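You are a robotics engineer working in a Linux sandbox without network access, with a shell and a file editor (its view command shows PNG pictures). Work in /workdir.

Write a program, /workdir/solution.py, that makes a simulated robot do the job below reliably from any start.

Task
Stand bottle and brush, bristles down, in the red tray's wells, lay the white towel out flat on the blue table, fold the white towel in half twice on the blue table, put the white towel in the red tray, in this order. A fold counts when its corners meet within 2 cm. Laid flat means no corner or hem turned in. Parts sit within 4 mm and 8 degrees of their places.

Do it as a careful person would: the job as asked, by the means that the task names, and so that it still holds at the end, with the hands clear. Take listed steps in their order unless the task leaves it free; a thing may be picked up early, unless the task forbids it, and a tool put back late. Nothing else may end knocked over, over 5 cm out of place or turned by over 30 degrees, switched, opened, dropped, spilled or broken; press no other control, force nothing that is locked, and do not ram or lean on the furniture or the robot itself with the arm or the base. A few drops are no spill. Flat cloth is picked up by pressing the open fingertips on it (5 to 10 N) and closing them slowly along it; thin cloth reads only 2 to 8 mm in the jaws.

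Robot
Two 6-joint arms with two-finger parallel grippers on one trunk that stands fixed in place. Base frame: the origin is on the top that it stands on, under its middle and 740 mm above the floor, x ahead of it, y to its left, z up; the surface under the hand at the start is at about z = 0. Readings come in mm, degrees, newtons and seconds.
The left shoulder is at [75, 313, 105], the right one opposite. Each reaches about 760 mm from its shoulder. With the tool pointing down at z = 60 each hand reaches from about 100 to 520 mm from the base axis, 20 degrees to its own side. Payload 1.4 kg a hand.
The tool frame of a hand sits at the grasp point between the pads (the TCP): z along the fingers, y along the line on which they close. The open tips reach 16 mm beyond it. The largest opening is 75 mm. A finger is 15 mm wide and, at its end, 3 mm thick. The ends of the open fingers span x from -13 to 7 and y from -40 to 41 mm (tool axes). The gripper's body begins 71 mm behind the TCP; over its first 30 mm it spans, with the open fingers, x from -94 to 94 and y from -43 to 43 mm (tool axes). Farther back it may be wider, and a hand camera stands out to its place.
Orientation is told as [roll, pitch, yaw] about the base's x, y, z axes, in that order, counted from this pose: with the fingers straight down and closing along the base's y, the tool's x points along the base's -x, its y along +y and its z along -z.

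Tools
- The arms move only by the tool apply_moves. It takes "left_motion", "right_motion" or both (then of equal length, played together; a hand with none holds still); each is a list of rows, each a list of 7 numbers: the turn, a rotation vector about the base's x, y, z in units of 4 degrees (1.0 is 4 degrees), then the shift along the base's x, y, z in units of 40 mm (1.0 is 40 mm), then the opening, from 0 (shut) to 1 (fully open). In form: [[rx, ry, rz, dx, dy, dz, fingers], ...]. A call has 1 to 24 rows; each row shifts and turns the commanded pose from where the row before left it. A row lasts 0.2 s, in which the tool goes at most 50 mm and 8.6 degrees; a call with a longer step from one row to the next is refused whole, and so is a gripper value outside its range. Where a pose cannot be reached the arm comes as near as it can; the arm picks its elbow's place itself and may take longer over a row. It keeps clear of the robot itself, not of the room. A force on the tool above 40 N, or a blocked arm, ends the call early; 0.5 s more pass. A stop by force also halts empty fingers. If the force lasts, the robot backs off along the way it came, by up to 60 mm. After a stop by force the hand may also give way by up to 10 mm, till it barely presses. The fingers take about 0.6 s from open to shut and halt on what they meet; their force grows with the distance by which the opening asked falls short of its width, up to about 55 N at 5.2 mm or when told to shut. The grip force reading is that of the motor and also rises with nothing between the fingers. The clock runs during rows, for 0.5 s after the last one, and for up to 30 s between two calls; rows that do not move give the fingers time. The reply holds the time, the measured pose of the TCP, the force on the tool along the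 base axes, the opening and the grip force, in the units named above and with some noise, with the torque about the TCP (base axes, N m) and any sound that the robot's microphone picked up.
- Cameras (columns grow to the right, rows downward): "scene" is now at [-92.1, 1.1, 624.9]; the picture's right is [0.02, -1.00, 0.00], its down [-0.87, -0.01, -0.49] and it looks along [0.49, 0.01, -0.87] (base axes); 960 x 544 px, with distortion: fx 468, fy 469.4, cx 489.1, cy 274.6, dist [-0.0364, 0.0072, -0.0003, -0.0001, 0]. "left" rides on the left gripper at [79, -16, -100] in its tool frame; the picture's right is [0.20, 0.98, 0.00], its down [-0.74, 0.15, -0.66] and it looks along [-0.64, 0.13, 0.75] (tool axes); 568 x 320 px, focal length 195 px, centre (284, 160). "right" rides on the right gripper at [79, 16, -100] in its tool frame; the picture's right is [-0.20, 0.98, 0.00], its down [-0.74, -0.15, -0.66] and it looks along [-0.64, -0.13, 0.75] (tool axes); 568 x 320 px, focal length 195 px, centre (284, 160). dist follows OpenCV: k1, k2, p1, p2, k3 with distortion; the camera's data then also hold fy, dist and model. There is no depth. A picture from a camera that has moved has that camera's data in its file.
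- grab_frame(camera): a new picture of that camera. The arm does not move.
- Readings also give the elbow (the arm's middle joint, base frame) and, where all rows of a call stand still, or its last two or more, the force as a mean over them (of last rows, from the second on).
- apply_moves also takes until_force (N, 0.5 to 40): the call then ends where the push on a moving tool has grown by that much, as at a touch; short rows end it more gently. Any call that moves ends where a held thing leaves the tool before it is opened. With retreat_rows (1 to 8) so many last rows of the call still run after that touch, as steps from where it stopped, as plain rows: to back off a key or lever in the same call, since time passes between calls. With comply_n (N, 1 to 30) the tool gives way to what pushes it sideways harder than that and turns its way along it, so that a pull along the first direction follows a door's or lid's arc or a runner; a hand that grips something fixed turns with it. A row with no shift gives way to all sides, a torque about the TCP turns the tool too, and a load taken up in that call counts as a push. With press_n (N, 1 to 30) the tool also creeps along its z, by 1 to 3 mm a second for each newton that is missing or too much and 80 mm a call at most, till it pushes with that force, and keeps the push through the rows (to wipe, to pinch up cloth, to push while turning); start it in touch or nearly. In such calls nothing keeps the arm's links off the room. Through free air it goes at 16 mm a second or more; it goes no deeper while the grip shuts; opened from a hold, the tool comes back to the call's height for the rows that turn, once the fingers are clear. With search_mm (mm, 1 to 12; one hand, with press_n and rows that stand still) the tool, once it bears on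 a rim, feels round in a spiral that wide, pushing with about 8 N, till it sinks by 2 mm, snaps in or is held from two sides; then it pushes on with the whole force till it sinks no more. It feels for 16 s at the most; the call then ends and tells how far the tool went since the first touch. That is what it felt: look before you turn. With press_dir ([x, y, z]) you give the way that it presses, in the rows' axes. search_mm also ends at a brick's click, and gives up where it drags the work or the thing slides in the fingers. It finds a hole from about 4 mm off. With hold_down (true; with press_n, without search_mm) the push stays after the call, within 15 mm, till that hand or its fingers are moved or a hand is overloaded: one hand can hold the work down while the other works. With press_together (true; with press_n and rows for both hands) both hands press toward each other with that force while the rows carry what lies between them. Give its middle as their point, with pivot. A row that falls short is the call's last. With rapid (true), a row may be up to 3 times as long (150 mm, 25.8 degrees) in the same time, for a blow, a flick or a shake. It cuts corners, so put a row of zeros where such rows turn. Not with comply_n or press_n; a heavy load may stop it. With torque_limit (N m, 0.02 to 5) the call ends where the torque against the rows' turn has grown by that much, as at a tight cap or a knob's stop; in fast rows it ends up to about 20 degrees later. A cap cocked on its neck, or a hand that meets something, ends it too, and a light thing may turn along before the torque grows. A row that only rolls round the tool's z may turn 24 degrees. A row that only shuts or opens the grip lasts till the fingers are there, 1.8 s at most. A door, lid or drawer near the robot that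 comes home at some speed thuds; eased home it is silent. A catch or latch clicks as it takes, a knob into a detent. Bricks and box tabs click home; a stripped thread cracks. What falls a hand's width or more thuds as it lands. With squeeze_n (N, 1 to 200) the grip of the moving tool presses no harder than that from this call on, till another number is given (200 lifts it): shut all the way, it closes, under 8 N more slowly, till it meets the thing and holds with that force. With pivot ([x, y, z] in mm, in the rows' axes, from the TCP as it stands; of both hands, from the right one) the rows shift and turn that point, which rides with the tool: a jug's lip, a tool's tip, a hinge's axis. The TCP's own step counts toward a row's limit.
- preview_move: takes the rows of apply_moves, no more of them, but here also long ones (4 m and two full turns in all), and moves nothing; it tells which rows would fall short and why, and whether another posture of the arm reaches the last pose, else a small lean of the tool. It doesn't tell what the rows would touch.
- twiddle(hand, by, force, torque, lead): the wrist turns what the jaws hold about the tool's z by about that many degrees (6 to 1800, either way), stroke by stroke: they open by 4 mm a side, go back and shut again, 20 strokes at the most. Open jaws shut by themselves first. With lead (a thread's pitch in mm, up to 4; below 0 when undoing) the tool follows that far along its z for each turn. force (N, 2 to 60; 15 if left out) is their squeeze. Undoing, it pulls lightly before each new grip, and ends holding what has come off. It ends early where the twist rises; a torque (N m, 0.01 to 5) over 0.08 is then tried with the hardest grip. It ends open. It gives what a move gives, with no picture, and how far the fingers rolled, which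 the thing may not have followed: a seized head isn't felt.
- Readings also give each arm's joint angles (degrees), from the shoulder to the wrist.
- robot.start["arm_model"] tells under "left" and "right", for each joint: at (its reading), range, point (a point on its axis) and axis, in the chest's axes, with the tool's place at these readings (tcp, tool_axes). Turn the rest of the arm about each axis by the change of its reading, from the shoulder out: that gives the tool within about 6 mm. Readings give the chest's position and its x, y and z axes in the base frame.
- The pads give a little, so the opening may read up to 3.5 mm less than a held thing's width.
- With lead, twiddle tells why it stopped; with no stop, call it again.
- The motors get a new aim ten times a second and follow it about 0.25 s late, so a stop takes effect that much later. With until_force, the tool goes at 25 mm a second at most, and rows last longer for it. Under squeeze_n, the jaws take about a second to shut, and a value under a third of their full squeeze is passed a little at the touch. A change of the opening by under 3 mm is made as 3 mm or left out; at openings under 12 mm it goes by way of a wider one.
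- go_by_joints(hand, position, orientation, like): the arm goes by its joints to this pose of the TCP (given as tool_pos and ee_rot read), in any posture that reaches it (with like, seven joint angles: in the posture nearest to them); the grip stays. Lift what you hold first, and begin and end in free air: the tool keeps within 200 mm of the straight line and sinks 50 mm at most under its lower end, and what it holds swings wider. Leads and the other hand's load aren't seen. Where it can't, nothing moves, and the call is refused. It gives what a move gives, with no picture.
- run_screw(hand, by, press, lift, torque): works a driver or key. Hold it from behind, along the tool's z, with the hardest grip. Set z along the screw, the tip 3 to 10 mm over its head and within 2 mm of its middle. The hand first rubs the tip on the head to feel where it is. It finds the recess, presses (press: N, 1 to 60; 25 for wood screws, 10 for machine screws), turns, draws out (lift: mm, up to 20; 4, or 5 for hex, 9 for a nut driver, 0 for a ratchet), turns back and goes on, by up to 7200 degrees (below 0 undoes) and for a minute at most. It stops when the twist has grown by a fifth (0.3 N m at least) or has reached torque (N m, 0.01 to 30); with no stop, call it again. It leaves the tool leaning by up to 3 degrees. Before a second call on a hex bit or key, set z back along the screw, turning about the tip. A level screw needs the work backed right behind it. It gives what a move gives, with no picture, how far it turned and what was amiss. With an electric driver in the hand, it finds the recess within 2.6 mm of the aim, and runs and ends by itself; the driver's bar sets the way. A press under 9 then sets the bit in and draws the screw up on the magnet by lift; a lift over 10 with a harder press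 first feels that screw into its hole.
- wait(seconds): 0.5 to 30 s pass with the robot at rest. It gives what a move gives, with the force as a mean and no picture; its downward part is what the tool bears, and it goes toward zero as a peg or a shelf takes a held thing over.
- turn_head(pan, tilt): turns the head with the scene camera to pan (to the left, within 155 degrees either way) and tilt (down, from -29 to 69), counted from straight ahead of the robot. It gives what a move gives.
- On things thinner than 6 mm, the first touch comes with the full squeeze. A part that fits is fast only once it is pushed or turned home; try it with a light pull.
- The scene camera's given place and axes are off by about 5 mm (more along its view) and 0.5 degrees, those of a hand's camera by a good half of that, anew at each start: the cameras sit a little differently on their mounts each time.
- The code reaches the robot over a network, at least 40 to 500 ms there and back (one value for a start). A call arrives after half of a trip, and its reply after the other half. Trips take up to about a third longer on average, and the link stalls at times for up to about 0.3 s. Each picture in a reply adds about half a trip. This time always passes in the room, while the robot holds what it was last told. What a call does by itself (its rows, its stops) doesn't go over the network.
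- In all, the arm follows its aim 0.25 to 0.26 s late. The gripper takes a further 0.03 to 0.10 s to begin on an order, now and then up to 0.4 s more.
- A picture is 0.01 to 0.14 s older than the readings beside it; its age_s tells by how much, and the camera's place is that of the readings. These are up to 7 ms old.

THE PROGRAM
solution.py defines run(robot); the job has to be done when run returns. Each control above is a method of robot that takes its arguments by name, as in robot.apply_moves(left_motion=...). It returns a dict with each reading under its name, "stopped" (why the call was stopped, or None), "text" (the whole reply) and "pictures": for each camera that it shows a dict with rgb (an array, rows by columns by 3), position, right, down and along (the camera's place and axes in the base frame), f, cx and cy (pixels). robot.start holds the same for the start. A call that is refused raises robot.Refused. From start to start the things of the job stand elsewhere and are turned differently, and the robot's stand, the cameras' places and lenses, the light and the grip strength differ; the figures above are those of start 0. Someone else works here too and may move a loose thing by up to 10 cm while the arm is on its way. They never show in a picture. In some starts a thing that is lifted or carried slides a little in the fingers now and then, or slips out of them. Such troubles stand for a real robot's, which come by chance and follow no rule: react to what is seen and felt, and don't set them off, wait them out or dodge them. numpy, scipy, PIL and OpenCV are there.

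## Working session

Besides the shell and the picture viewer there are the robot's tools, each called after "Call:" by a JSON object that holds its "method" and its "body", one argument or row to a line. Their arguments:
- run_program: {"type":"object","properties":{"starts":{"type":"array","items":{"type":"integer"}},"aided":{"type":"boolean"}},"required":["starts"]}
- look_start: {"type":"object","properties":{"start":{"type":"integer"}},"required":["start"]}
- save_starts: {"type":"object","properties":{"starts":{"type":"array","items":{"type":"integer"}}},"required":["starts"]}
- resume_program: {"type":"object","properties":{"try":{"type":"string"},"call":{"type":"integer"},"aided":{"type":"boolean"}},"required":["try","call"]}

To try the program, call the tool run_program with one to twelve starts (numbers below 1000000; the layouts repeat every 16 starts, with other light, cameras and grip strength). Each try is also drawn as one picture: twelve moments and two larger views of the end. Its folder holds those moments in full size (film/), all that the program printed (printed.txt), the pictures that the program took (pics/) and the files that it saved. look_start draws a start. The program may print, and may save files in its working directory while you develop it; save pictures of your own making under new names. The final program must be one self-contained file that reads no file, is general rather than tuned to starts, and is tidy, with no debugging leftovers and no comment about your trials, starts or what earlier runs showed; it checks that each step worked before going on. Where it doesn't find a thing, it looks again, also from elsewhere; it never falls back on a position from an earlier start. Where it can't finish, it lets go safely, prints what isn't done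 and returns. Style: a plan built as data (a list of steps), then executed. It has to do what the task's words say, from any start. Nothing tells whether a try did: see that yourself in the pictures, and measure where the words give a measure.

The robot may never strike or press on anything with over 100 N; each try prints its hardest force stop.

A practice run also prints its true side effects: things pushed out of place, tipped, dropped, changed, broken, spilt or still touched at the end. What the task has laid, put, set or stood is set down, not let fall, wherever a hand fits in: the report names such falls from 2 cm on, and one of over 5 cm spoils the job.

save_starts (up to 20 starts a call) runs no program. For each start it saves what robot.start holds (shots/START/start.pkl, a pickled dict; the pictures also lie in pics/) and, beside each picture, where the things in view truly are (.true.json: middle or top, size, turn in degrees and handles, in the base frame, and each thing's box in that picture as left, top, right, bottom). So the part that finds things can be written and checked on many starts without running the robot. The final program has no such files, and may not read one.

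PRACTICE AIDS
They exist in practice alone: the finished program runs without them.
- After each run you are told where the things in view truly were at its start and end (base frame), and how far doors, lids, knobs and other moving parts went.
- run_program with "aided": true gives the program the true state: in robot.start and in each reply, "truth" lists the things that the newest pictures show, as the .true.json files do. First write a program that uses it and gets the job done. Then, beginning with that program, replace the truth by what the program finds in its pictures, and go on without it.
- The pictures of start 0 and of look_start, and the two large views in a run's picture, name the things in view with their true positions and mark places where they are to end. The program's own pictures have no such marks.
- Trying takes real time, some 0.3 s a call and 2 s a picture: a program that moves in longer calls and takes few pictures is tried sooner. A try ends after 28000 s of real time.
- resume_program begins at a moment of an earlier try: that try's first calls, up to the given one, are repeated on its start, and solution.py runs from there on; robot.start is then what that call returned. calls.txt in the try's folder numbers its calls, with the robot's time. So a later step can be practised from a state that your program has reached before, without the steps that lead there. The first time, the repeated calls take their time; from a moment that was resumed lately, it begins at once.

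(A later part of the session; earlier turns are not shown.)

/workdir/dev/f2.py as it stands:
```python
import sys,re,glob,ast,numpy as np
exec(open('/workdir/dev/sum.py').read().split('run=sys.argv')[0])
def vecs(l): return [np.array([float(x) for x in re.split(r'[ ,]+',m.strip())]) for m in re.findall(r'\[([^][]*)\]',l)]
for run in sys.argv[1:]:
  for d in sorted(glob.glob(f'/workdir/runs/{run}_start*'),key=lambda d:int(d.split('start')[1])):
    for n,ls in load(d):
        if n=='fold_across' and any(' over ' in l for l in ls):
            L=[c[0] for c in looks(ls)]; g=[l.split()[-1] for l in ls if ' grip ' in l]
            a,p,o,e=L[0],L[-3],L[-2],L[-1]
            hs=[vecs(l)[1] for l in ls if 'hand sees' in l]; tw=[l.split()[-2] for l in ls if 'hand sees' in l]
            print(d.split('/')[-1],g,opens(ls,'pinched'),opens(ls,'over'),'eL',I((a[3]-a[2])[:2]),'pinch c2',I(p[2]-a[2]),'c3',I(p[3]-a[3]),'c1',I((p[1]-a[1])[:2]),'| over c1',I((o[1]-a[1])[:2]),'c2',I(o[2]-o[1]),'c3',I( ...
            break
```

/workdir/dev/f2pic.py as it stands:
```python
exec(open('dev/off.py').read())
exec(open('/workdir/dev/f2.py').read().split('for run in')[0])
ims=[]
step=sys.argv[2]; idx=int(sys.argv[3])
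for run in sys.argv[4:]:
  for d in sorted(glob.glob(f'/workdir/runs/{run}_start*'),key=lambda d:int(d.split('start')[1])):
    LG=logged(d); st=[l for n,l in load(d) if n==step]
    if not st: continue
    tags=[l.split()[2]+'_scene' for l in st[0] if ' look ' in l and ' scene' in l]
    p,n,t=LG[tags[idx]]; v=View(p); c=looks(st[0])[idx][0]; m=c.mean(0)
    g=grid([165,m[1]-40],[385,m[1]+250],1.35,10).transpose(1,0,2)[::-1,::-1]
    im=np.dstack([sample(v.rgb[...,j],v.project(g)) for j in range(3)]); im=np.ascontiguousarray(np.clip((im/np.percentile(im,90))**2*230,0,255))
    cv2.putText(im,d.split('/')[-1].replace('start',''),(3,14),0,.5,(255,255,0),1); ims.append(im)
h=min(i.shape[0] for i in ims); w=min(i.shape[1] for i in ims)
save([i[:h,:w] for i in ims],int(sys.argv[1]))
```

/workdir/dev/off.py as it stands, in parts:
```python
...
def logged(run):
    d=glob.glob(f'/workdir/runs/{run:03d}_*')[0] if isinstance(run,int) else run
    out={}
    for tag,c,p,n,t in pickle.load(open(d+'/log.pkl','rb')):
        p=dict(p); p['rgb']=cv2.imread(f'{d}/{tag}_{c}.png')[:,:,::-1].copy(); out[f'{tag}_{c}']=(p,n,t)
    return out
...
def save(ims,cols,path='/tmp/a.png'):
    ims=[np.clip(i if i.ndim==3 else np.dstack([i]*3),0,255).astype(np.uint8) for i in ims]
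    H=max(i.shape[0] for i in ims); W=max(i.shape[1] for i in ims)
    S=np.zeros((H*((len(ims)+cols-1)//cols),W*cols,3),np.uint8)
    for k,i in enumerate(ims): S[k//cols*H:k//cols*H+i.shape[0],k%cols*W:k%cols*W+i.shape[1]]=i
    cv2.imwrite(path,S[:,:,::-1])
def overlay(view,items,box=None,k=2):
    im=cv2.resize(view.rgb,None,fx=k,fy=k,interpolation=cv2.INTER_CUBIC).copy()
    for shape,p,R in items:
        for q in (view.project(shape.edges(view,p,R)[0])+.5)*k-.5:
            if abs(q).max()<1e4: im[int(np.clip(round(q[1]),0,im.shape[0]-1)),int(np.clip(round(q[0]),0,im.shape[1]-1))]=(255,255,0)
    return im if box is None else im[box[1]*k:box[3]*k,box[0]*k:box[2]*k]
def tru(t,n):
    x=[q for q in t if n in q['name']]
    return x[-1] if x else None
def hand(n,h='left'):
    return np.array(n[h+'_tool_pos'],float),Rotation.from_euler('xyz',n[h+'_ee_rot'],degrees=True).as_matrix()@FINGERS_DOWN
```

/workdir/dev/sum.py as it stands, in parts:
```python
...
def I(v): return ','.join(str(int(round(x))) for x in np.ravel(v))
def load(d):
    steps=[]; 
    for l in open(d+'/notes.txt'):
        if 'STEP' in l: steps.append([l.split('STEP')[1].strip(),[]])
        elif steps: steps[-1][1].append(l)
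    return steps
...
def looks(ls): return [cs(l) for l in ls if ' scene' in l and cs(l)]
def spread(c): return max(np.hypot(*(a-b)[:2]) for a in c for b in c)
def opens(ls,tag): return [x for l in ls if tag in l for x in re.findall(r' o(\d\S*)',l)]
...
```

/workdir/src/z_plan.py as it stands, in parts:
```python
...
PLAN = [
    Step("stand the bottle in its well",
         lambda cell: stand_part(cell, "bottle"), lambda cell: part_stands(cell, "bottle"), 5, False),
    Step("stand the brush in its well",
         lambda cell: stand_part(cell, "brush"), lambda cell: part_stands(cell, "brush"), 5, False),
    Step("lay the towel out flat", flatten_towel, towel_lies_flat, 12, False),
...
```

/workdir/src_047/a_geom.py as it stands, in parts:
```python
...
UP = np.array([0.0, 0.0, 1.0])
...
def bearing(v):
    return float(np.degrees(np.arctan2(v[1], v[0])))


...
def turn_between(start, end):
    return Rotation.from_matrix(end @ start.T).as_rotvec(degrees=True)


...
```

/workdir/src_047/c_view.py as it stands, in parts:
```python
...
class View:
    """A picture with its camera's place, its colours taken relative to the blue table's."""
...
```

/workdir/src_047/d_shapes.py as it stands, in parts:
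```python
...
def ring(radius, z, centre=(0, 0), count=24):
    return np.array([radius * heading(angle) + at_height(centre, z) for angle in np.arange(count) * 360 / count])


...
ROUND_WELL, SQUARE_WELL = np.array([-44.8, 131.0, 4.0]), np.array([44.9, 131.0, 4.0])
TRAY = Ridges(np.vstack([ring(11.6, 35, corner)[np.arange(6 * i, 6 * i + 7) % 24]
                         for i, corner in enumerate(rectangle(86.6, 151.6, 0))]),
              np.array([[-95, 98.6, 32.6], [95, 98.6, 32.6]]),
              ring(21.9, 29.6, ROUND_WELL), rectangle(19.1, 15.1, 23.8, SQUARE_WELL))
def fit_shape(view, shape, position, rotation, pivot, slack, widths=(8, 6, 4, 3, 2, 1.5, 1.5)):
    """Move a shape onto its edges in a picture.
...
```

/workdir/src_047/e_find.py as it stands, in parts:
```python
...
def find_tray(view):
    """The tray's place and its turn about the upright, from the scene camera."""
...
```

```bash
cd /workdir && cat > dev/trayfit.py <<'E'
exec(open('dev/off.py').read())
NOTE=lambda *a:None
d='/workdir/runs/'+sys.argv[1]; LG=logged(d); ims=[]
sc=[k for k in LG if 'scene' in k and k<sys.argv[2]][-1]
tray=find_tray(View(LG[sc][0])); print('scene tray',tray[0],bearing(tray[1][:,0]),tru(LG[sc][2],'tray')['centre'] if 'centre' in tru(LG[sc][2],'tray') else tru(LG[sc][2],'tray'))
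for tag in sys.argv[2:]:
    p,n,t=LG[tag+'_left']; v=View(p); pos,rot=hand(n)
    fits=[fit_shape(v,TRAY,tray[0]+s,tray[1],pos,[4,4,4,8,8,5],(14,10,8,6,4,3,2,1.5,1.5)) for s in [0*UP,*ring(14,0,count=5),*ring(28,0,count=8)]]
    for f in fits: print(tag,f[0]+f[1]@SQUARE_WELL-tray[0]-tray[1]@SQUARE_WELL,turn_between(tray[1],f[1]),round(f[2],2))
    b=max(fits,key=lambda f:f[2])
    ims+= [overlay(v,[(TRAY,*tray)],k=1),overlay(v,[(TRAY,*b[:2])],k=1)]
save(ims,2)
E
python3 dev/trayfit.py 048_start113 015; cat > dev/p11.py <<'E'

PLAN[2:]=[]
E
for s in 6 11 34 55 63; do echo -n "start $s: "; for d in runs/0[2-4]*_start$s; do echo -n "$(basename $d | cut -c1-3):$(grep -c 'seat bottle' $d/notes.txt)/$(awk '$1<70 && /CUT.*left the tool/' $d/notes.txt | wc -l) "; done; echo; done
```

```text
scene tray [265.9 213.1   0. ] 0.2874241685387558 {'name': 'red tray', 'top': [265.0, 168.0, 4.0], 'size': [256.0, 192.0], 'yaw': 90.0}
015 [ -0.2 -21.1   0.8] [-3.4  0.4  5.4] 0.42
015 [ -0.2 -21.1   0.8] [-3.5  0.5  5.4] 0.42
015 [-5.8 42.1 -3.4] [-3.1  1.2  5.1] 0.45
015 [-4.6 31.5  2.1] [-1.4 -1.5  4. ] 0.21
015 [ -0.2 -21.1   0.9] [-3.4  0.3  5.3] 0.42
015 [ -0.2 -21.1   0.8] [-3.5  0.4  5.4] 0.42
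015 [ -0.1 -21.1   0.7] [-3.4  0.5  5.3] 0.42
015 [-5.5 42.  -3.6] [-3.1  1.5  5. ] 0.44
015 [-6.  42.1 -3.3] [-3.2  1.   5.2] 0.45
015 [-6.2 42.2 -3. ] [-3.2  0.7  5.3] 0.44
015 [-15.6  -2.9  -6.9] [  1.2 -10.6  -4.6] 0.17
015 [ -0.2 -21.1   0.9] [-3.5  0.3  5.4] 0.42
015 [ -0.2 -21.1   0.8] [-3.5  0.4  5.4] 0.42
015 [ -0.1 -21.1   0.7] [-3.4  0.5  5.4] 0.42
start 6: 021:/0 022:0/1 028:1/0 029:1/0 
start 11: 022:14/0 023:2/0 027:2/0 028:2/1 029:2/1 030:2/0 037:2/0 
start 34: 032:2/1 
start 55: 036:2/0 037:2/2 
start 63: 036:2/1 grep: runs/021_start6/notes.txt: No such file or directory
awk: fatal: cannot open file `runs/021_start6/notes.txt' for reading: No such file or directory
```

View /tmp/a.png

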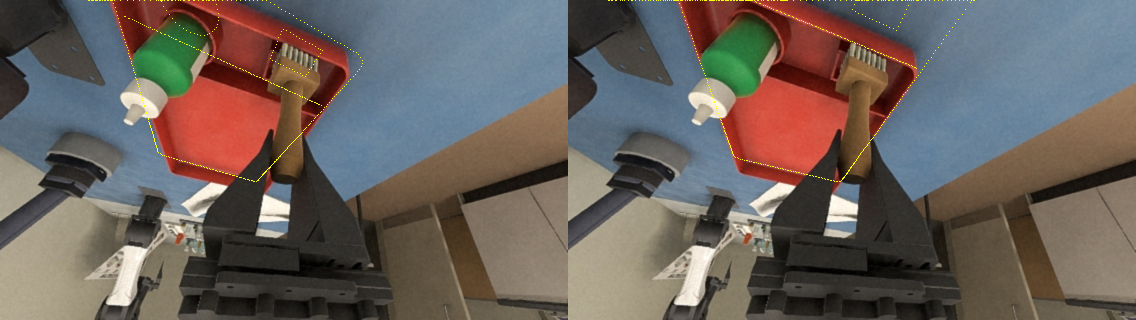

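```bash
cd /workdir && python3 dev/sum.py 048 f2 | cut -c1-175 | grep F2; python3 dev/sum.py 048 f1 | cut -c1-130 | grep F1; python3 dev/f2.py 048; grep -h -E "dry|search" runs/048_*/notes.txt | cut -c1-330; python3 dev/f2pic.py 5 fold_across -1 048
```

```text
111 D L(1,-16) R(-4,0) c2 341,83 c1 338,-338| g0 b14.0 F2 o4.0 c0(-1,-1) c2(-4,14) c3(0,16) S17| ST o8.4 c0(-2,-4) c2(2,15) c3(0,18) S22 c1 349,163,7| check failed: lay the to
112 D L(0,-6) R(1,-3) c2 343,-14 c1 328,-433| g1 b16.0 F2 o6.6 c0(3,-5) c2(-2,8) c3(-4,-1) S14| ST o8.0 c0(1,-8) c2(2,4) c3(0,-4) S12 c1 327,76,7| 
114 D L(-3,-4) R(5,3) c2 337,-23 c1 318,-443| g0 b14.5 F2 o7.7 c0(8,2) c2(-3,12) c3(-4,2) S15| ST o8.0 c0(4,3) c2(-1,21) c3(-7,8) S21 c1 321,51,7| check failed: lay the towel 
115 D L(4,5) R(5,1) c2 343,-22 c1 328,-437| g0 b14.0 F2 o5.9 c0(5,2) c2(-6,-3) c3(4,4) S12| ST o8.8 c0(8,6) c2(5,10) c3(14,19) S24 c1 323,71,13| check failed: lay the towel ou
116 D L(1,-9) R(0,-3) c2 341,-19 c1 321,-438| g0 b12.0 F2 o4.1 c0(0,-3) c2(1,3) c3(-2,-8) S11| ST o8.5 c0(1,-2) c2(9,16) c3(6,5) S20 c1 320,77,7| check failed: lay the towel o
117 D L(1,-11) R(2,-8) c2 338,-66 c1 326,-483| g0 b9.5 F2 o4.1 c0(3,-8) c2(-1,0) c3(-1,-10) S10| ST o8.2 c0(2,-8) c2(4,1) c3(3,-6) S9 c1 316,22,8| 
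118 D L(5,-7) R(0,-4) c2 336,-18 c1 326,-438| g0 b11.5 F2 o4.1 c0(3,-6) c2(-2,6) c3(5,-2) S13| ST o8.9 c0(1,-7) c2(2,9) c3(6,2) S16 c1 346,75,7| stand the bottle in its well: 
119 D L(-2,-12) R(-2,-8) c2 345,-121 c1 327,-541| g1 b13.0 F2 o6.1 c0(-3,-8) c2(0,5) c3(0,-2) S13| ST o6.7 c0(0,-9) c2(7,12) c3(4,-2) S22 c1 334,-25,7| 
123 D L(-11,14) R(10,5) c2 345,-77 c1 328,-490| g1 b17.0 F2 o3.9 c0(11,6) c2(5,6) c3(-6,9) S17| ST o8.5 c0(15,10) c2(10,15) c3(7,16) S18 c1 325,3,12| stand the bottle in its w
111 F1 o2.5/2.3 over L-13,-15,17 R-8,-2,14 => L(2,-17,11) R(-3,0,16) bot L0,0 R2,0 lean 6,-3| 
112 F1 o2.4/2.4 over L-16,-6,22 R-10,-4,16 => L(1,-7,12) R(2,-3,16) bot L0,0 R1,0 lean 10,-10| 
114 F1 o2.1/2.4 over L-18,-5,25 R-6,2,18 => L(-2,-5,10) R(5,4,16) bot L-1,0 R2,-1 lean 10,-9| 
115 F1 o2.4/2.4 over L18,5,-16 R19,-1,-27 => L(3,7,-9) R(3,1,-14) bot L15,-2 R16,-2 lean 12,-12| 
116 F1 o2.4/2.2 over L-15,-7,16 R-1,-1,7 => L(1,-9,10) R(0,-3,8) bot L-1,-1 R1,1 lean 12,-11| 
117 F1 o2.2/2.4 over L-18,-6,19 R-10,-10,13 => L(1,-12,17) R(1,-7,12) bot L1,1 R0,-1 lean 16,-17| 
118 F1 o2.2/2.2 over L-15,-4,23 R-11,-5,15 => L(4,-7,13) R(0,-4,16) bot L1,-1 R1,0 lean 17,-12| 
119 F1 o2.3/2.3 over L-17,-7,21 R-5,-7,8 => L(2,-14,13) R(-3,-8,7) bot L0,-1 R-1,-1 lean 26,-23| 
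123 F1 o2.3/2.3 over L7,11,-22 R18,5,-15 => L(-13,14,-5) R(9,5,-8) bot L22,-3 R8,0 lean 25,-18| 
048_start111 ['0'] ['4.0'] ['3.8'] eL 1,-16 pinch c2 -8,-390,38 c3 -8,-377,17 c1 2,7 | over c1 3,4 c2 -5,14,20 c3 0,16,14 | end c1 0,0 c2 -4,14,18 c3 0,16,12 tw -4 -2 -2
048_start112 ['1'] ['6.6'] ['3.8'] eL 0,-6 pinch c2 -13,-391,50 c3 -15,-395,33 c1 2,6 | over c1 1,1 c2 -7,8,22 c3 -7,-2,15 | end c1 0,0 c2 -2,8,18 c3 -4,-1,11 tw -2 2 4
048_start114 ['0'] ['7.7'] ['3.8'] eL -3,-4 pinch c2 -16,-382,47 c3 -16,-388,37 c1 4,10 | over c1 2,3 c2 -4,12,20 c3 -5,3,15 | end c1 0,0 c2 -3,12,18 c3 -4,2,12 tw -6 0 2
048_start115 ['0'] ['5.9'] ['5.9'] eL 4,5 pinch c2 -17,-385,68 c3 -39,-333,75 c1 4,8 | over c1 -3,1 c2 -6,1,16 c3 -24,55,36 | end c1 0,0 c2 -6,-3,6 c3 4,4,15 tw -2 -2 -2
048_start116 ['0'] ['4.1'] ['4.1'] eL 1,-9 pinch c2 -20,-389,63 c3 -24,-389,54 c1 4,8 | over c1 0,4 c2 -2,3,25 c3 -6,-7,24 | end c1 -1,0 c2 1,3,18 c3 -2,-8,10 tw -2 0 2
048_start117 ['0'] ['4.1'] ['4.1'] eL 1,-11 pinch c2 -18,-375,72 c3 -16,-389,43 c1 1,9 | over c1 0,4 c2 -11,6,36 c3 -4,-10,13 | end c1 0,0 c2 -1,0,21 c3 -1,-10,10 tw -4 2 0
048_start118 ['0'] ['4.1'] ['4.1'] eL 5,-7 pinch c2 -15,-377,71 c3 -12,-392,45 c1 2,7 | over c1 1,4 c2 -14,9,35 c3 1,-3,17 | end c1 -1,0 c2 -2,6,18 c3 5,-2,11 tw -2 0 0
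048_start119 ['1'] ['6.1'] ['5.9'] eL -2,-12 pinch c2 -19,-376,68 c3 -14,-379,47 c1 4,8 | over c1 1,1 c2 -7,10,33 c3 -4,-1,21 | end c1 0,0 c2 0,5,22 c3 0,-2,11 tw -2 2 0
048_start123 ['1'] ['3.9'] ['3.9'] eL -11,14 pinch c2 -8,-377,60 c3 -29,-348,62 c1 7,8 | over c1 0,-1 c2 3,7,15 c3 -29,56,25 | end c1 1,0 c2 5,6,7 c3 -6,9,26 tw -2 -2 -2
 129.1 search clock: 129.1
 160.1 search clock: 160.1
 416.8 dry 15.5 [-1.1  1.2  0. ]
 310.1 dry 18.0 [-0.5  0.4 -1.6]
 331.9 dry 15.0 [-0.6  1.4 -0.9]
 560.6 dry 14.5 [-0.2  0.  -1. ]
 321.7 dry 15.5 [-0.  -0.  -0.2]
 302.9 dry 16.0 [ 0.7 -0.7 -0.5]
 423.9 dry 16.5 [-0.6 -0.1 -1.7]
 292.9 dry 18.5 [-1.1  1.4  0.2]
 414.5 dry 14.5 [-0.5  0.4 -1.6]
```

```bash
cd /workdir && cat > dev/stow.py <<'E'
exec(open('/workdir/dev/f2.py').read().split('for run in')[0])
for run in sys.argv[1:]:
  for d in sorted(glob.glob(f'/workdir/runs/{run}_start*'),key=lambda d:int(d.split('start')[1])):
    for n,ls in load(d):
        if n=='stow_towel' and any(' stowed ' in l for l in ls):
            L=[c[0] for c in looks(ls)]; a=L[0]
            o=[1,0,3,2] if a[1][2]<a[0][2] else [0,1,2,3]
            rel=lambda c:(c[o[1:]]-c[o[0]])[:,:2]
            more=[l.split()[-1] for l in ls if ' more ' in l]
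            st=vecs([l for l in ls if ' stowed ' in l][0])
            print(d.split('start')[1].rjust(3),'T' if o[0]==0 else ' ',opens(ls,'crease'),opens(ls,'stowed'),'more',more[0][:4],'start',*map(I,rel(a)),*[f"| {' '.join(map(I,rel(c)-rel(a)))} z{I(c[o,2])}" for c in L[2:]],'| y',I(L[-1][o[0]][1]-L[-2][o[0]][1]),'S',round(spread(L[-1])))
E
python3 dev/stow.py 048 047; python3 dev/f2pic.py 5 stow_towel -1 048; cat dev/f2pic.py
```

```text
111   ['8.4'] ['8.0'] more 10.0 start -1,-1 0,16 -4,14 | -1,-3 0,1 6,1 z7,14,18,24 | -2,-3 0,3 6,2 z7,14,18,24 | -1,-3 0,2 6,1 z7,14,18,24 | y 1 S 22
112   ['8.0'] ['7.7'] more 0.0 start 3,-5 -4,-1 -2,8 | -2,-2 3,-3 4,-4 z7,12,18,24 | -2,-3 3,-3 4,-4 z7,12,18,24 | -2,-3 4,-3 4,-4 z7,12,18,24 | y 0 S 12
114   ['8.0'] ['7.3'] more 10.0 start 8,2 -4,2 -3,12 | -4,1 -3,6 3,9 z7,16,19,25 | -4,1 -3,6 2,9 z7,16,19,25 | -4,1 -3,6 2,9 z7,16,19,25 | y 0 S 21
115 T ['8.8'] ['8.1'] more 0.0 start -5,-2 -11,-5 -1,2 | -3,-3 7,9 6,11 z7,13,20,28 | -3,-4 8,9 6,12 z7,13,20,28 | -3,-4 8,9 7,11 z7,13,20,28 | y 0 S 24
116   ['8.5'] ['8.3'] more 0.0 start 0,-3 -2,-8 1,3 | 1,1 7,13 8,13 z7,12,18,24 | 1,1 8,13 8,13 z7,12,18,24 | 1,1 8,13 8,13 z7,12,18,24 | y 0 S 20
117   ['8.2'] ['8.1'] more 0.0 start 3,-8 -1,-10 -1,0 | -1,1 4,4 5,1 z8,13,19,30 | -1,1 4,4 5,1 z8,13,19,30 | -1,0 4,4 5,1 z8,13,19,30 | y 0 S 9
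118   ['8.9'] ['8.5'] more 0.0 start 3,-6 5,-2 -2,6 | -2,-1 1,4 4,2 z7,13,18,24 | -2,0 1,5 4,2 z7,13,18,24 | -2,-1 1,4 4,3 z7,13,18,24 | y 0 S 16
119   ['6.7'] ['3.8'] more 18.0 start -3,-8 0,-2 0,5 | 3,-1 4,0 7,5 z7,12,18,29 | 3,-1 4,0 7,8 z7,12,18,29 | 3,-1 4,0 7,7 z7,12,18,29 | y 0 S 22
123 T ['8.5'] ['8.1'] more 4.0 start -11,-6 -6,0 -17,3 | -4,-4 1,5 9,3 z7,12,19,27 | -4,-4 1,5 9,3 z7,12,19,27 | -4,-4 1,5 9,3 z7,12,19,27 | y 0 S 18
 99   ['8.0'] ['7.6'] more 4.0 start 0,-5 -19,-18 -16,-5 | 0,1 8,3 14,2 z7,12,15,28 | -1,1 7,4 14,3 z7,12,15,28 | -1,1 8,4 14,3 z7,12,15,28 | y 0 S 18
101   ['8.9'] ['8.5'] more 2.0 start -3,-1 -19,-16 -3,-3 | -1,1 8,4 11,1 z7,13,15,26 | -1,0 8,4 11,2 z7,13,15,26 | -1,0 8,4 11,1 z7,13,15,25 | y 0 S 21
103   ['8.8'] ['8.3'] more 14.0 start 4,-4 9,-16 4,-4 | -4,-3 4,3 6,-2 z7,11,12,25 | -3,-3 5,5 8,0 z7,11,12,25 | -3,-3 6,5 8,0 z7,11,12,25 | y 0 S 19
104   ['9.0'] ['8.8'] more 0.0 start 1,0 -8,-7 -4,6 | -2,-3 7,3 6,1 z7,12,18,28 | -1,-1 8,6 6,3 z7,13,18,28 | -1,-1 8,5 7,3 z7,13,18,28 | y 0 S 11
106   ['7.8'] ['7.4'] more 28.0 start -6,-2 -32,-34 -25,-9 | 3,3 26,10 16,1 z7,14,37,36 | 3,4 22,11 12,2 z7,13,7,25 | 3,4 23,11 12,1 z7,13,7,24 | y 0 S 26
110   ['7.8'] ['7.4'] more 8.0 start 2,-7 -5,-21 -3,-8 | -2,-1 7,1 6,-5 z7,11,11,23 | -2,-2 7,0 6,-6 z7,11,11,23 | -2,-2 7,1 6,-6 z7,11,11,23 | y 0 S 20
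120   ['8.6'] ['8.3'] more 12.0 start 4,-5 -1,-12 -2,0 | -1,-1 10,1 6,-3 z7,12,16,27 | 0,-1 10,1 6,-3 z7,12,16,27 | 0,-1 10,1 6,-3 z7,12,16,28 | y 0 S 14
127   ['8.0'] ['7.5'] more 12.0 start -9,-4 0,-15 -4,-15 | -2,-3 0,3 7,0 z7,12,14,22 | -2,-3 1,4 7,2 z7,12,14,22 | -2,-3 1,4 7,1 z7,12,14,22 | y 0 S 16
exec(open('dev/off.py').read())
exec(open('/workdir/dev/f2.py').read().split('for run in')[0])
ims=[]
step=sys.argv[2]; idx=int(sys.argv[3])
for run in sys.argv[4:]:
  for d in sorted(glob.glob(f'/workdir/runs/{run}_start*'),key=lambda d:int(d.split('start')[1])):
    LG=logged(d); st=[l for n,l in load(d) if n==step]
    if not st: continue
    tags=[l.split()[2]+'_scene' for l in st[0] if ' look ' in l and ' scene' in l]
    p,n,t=LG[tags[idx]]; v=View(p); c=looks(st[0])[idx][0]; m=c.mean(0)
    g=grid([165,m[1]-40],[385,m[1]+250],1.35,10).transpose(1,0,2)[::-1,::-1]
    im=np.dstack([sample(v.rgb[...,j],v.project(g)) for j in range(3)]); im=np.ascontiguousarray(np.clip((im/np.percentile(im,90))**2*230,0,255))
    cv2.putText(im,d.split('/')[-1].replace('start',''),(3,14),0,.5,(255,255,0),1); ims.append(im)
h=min(i.shape[0] for i in ims); w=min(i.shape[1] for i in ims)
save([i[:h,:w] for i in ims],int(sys.argv[1]))
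```

```bash
cd /workdir && cp /tmp/a.png /tmp/b.png && python3 dev/f2pic.py 5 fold_across -1 048 && python3 -c "
import cv2,numpy as np
a,b=cv2.imread('/tmp/a.png'),cv2.imread('/tmp/b.png'); cv2.imwrite('/tmp/c.png',np.vstack([a,b]))"
```

```text
(no output)
```

View /tmp/c.png

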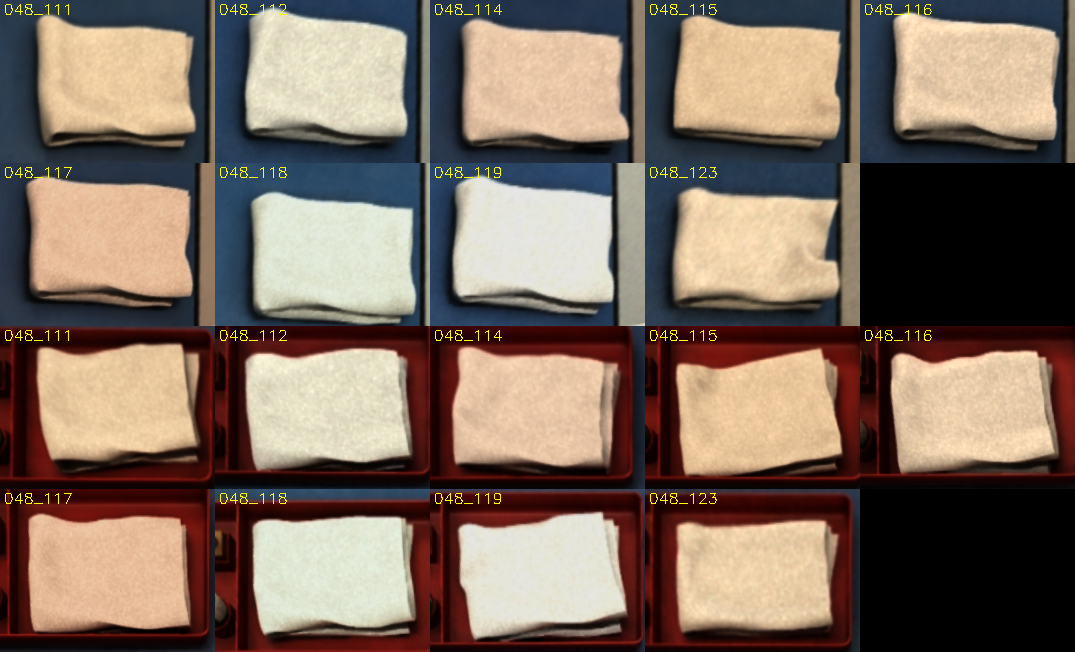

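```bash
cd /workdir && for s in 123 115; do awk '/STEP fold_away/,/STEP draw/' runs/048_start$s/notes.txt | grep -E "corner|chase|tips|look.*(left|right)" | tail -16 | cut -c1-135; done; cat dev/seq.py | head -20
```

```text
 341.2 look 049 left  [[467, -486, 3], [417, -472, 40], [427, -71, 50], [493, -65, 14]] top 52.0 open 0.59
 341.2 corner left [494.5 -76.6   0. ] [10. -5.  0.]
 341.2 look 050 right  [[467, -486, 3], [417, -472, 40], [427, -71, 50], [493, -65, 14]] top 52.0 open 0.59
 341.2 corner right [ 480.  -465.1    0. ] [-13.  -16.5   0. ]
 344.9 look 051 left  [[477, -486, 3], [449, -489, 25], [478, -80, 38], [494, -65, 10]] top 41.0 open 0.53
 344.9 corner left [504.5 -81.6   0. ] [-7.5  7.   0. ]
 344.9 look 052 right  [[477, -486, 3], [449, -489, 25], [478, -80, 38], [494, -65, 10]] top 41.0 open 0.53
 344.9 corner right [ 467.  -481.6    0. ] [11.  -2.5  0. ]
 349.7 look 053 left  [[494, -488, 3], [469, -494, 18], [480, -75, 27], [493, -66, 10]] top 30.0 open 0.51
 349.7 corner left [497.  -74.6   0. ] [-0.5 -2.   0. ]
 349.7 look 054 right  [[494, -488, 3], [469, -494, 18], [480, -75, 27], [493, -66, 10]] top 30.0 open 0.51
 349.7 corner right [ 478.  -484.1    0. ] [18.5 -0.5  0. ]
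 349.7 chase
 355.5 tips [ 482.7 -103.6   36.7] [ 486.9 -472.9   17.9]
 355.5 look 055 left  [[509, -486, 3], [491, -491, 18], [482, -76, 32], [489, -65, 10]] top 35.0 open 0.51
 355.5 look 056 right  [[509, -486, 3], [491, -491, 18], [482, -76, 32], [489, -65, 10]] top 35.0 open 0.51
 493.1 look 057 left  [[462, -448, 3], [405, -445, 58], [399, -37, 42], [465, -29, 3]] top 58.0 open 0.58
 493.1 corner left [456.4 -34.3   0. ] [-3.   0.5  0. ]
 493.1 look 058 right  [[462, -448, 3], [405, -445, 58], [399, -37, 42], [465, -29, 3]] top 58.0 open 0.58
 493.1 corner right [ 461.7 -451.6    0. ] [ 0.5 -5.   0. ]
 498.2 look 059 left  [[472, -450, 3], [443, -451, 38], [435, -36, 28], [465, -31, 3]] top 40.0 open 0.52
 498.2 corner left [453.4 -33.8   0. ] [ 2.5 -1.   0. ]
 498.2 look 060 right  [[472, -450, 3], [443, -451, 38], [435, -36, 28], [465, -31, 3]] top 40.0 open 0.52
 498.2 corner right [ 462.2 -456.6    0. ] [10.  1.  0.]
 500.4 look 061 left  [[487, -449, 3], [461, -452, 29], [448, -39, 18], [464, -31, 3]] top 31.0 open 0.52
 500.4 corner left [455.9 -34.8   0. ] [-1.5  2.   0. ]
 500.4 look 062 right  [[487, -449, 3], [461, -452, 29], [448, -39, 18], [464, -31, 3]] top 31.0 open 0.52
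 500.4 corner right [ 472.2 -455.6    0. ] [13.5  2.   0. ]
 500.4 chase
 506.1 tips [440.7 -59.5  27.2] [ 473.8 -440.9   20.5]
 506.1 look 063 left  [[493, -449, 3], [474, -448, 30], [447, -36, 19], [465, -31, 3]] top 31.0 open 0.52
 506.1 look 064 right  [[493, -449, 3], [474, -448, 30], [447, -36, 19], [465, -31, 3]] top 31.0 open 0.52
# seq.py run start step [which looks]: contact sheet of the looks in a step
exec(open('dev/off.py').read())
exec(open('/workdir/dev/f2.py').read().split('for run in')[0])
def sheet(run,s,step,pick,k=-1):
    d=f'/workdir/runs/{run}_start{s}'; LG=logged(d)
    ls=[l for n,l in load(d) if n==step][k]; tags=[l.split()[2]+'_'+l.split()[3] for l in ls if ' look ' in l]; ims=[]
    for cam,i in pick:
        tag=[t for t in tags if cam in t][i]; p,n,t=LG[tag]
        if cam=='scene':
            v=View(p); y0=find_table(v)[0,1]
            g=grid([130,y0-30],[590,y0+510],1.25,6).transpose(1,0,2)[::-1,::-1]
            im=np.dstack([sample(v.rgb[...,j],v.project(g)) for j in range(3)])
        else: im=cv2.resize(p['rgb'][30:276,140:428],(432,368))
        im=np.ascontiguousarray(im); cv2.putText(im,f'{s} {tag}',(5,20),0,.6,(255,255,0),2); ims.append(im)
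    return ims
if __name__=='__main__' and len(sys.argv)>1:
    ims=[]
    for spec in sys.argv[3:]:
        s,step,picks=spec.split(':')[:3]; k=int(spec.split(':')[3]) if spec.count(':')>2 else -1
        ims+=sheet(sys.argv[1],s,step,[({'s':'scene','l':'left','r':'right'}[q[0]],int(q[1:])) for q in picks.split(',')],k)
```

```bash
cd /workdir && python3 dev/seq.py 048 4 115:fold_away:s-3,r-4,r-2,s-2 123:fold_away:s-3,r-4,r-2,s-2 116:fold_away:s-3,r-4,r-2,s-2 && python3 -c "
import cv2
a=cv2.imread('/tmp/a.png'); cv2.imwrite('/tmp/a.png',cv2.resize(a,None,fx=.75,fy=.75,interpolation=cv2.INTER_AREA))"
```

```text
(no output)
```

```bash
cd /workdir && wc -l src/*.py && cat dev/mk.sh && cat src/z_plan.py
```

```text
  130 src/a_geom.py
  130 src/b_rig.py
   68 src/c_view.py
  118 src/d_shapes.py
   76 src/e_find.py
   50 src/f_cell.py
  230 src/g_parts.py
  149 src/h_towel.py
  417 src/i_cloth.py
   66 src/z_plan.py
 1434 total
#!/bin/bash
cd /workdir; cat src/[a-z]_*.py dev/dbg2.py dev/$1.py > solution.py; python3 -m pyflakes solution.py 2>/dev/null | head; python3 -c "import ast;ast.parse(open('solution.py').read())"; date


# ---------------------------------------------------------------- the plan

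# A step that builds on the one before is tried again only while that one's result still holds.
Step = namedtuple("Step", "name act worked tries builds_on_last")
PLAN = [
    Step("stand the bottle in its well",
         lambda cell: stand_part(cell, "bottle"), lambda cell: part_stands(cell, "bottle"), 5, False),
    Step("stand the brush in its well",
         lambda cell: stand_part(cell, "brush"), lambda cell: part_stands(cell, "brush"), 5, False),
    Step("lay the towel out flat", flatten_towel, towel_lies_flat, 12, False),
    Step("fold the towel in half",
         fold_away, lambda cell: folded_to(cell, TOWEL_LENGTH, TOWEL_WIDTH / 2), 4, True),
    Step("draw the folded towel in line with the tray", draw_strip, strip_in_line, 5, True),
    Step("fold the towel in half again",
         fold_across, lambda cell: folded_to(cell, TOWEL_LENGTH / 2, TOWEL_WIDTH / 2), 4, True),
    Step("put the towel in the tray", stow_towel, towel_in_tray, 3, False),
]


def let_go(cell):
    """Set down whatever the hands hold, and take them away."""
    rig = cell.rig
    for hand in HANDS:
        if rig.gap[hand] == 0 and rig.opening(hand) > 0.7:
            rig.go(hand, at_height(rig.position(hand), 40), pace=10, until_force=12)
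    rig.withdraw(HANDS)


def attempt(cell, step):
    try:
        NOTE('STEP', step.act.__name__); _WATCH[0] = step.name.split()[2] if 'stand' in step.name else 'towel'
        step.act(cell)
    except (Trouble, cell.robot.Refused) as trouble:
        print(f"{step.name}: {trouble}"); SHOW('trouble')
        with suppress(Trouble, cell.robot.Refused):
            let_go(cell)


def holds(cell, step):
    try:
        return step.worked(cell)
    except (Trouble, cell.robot.Refused) as trouble:
        print(f"{step.name}: {trouble}")
        return False


def can_begin(cell, index):
    return not PLAN[index].builds_on_last or holds(cell, PLAN[index - 1])


def run(robot):
    cell, index, tries_left = Cell(robot), 0, [step.tries for step in PLAN]
    while index < len(PLAN) and tries_left[index]:
        tries_left[index] -= 1
        attempt(cell, PLAN[index])
        if holds(cell, PLAN[index]):
            index += 1
        elif print('check failed:', PLAN[index].name) or not can_begin(cell, index):
            if not can_begin(cell, index - 1):
                break
            index -= 1
    if index < len(PLAN):
        print("Not done:", "; ".join(step.name for step in PLAN[index:]))
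    NOTE('STEP end'); cell.look('scene')
```

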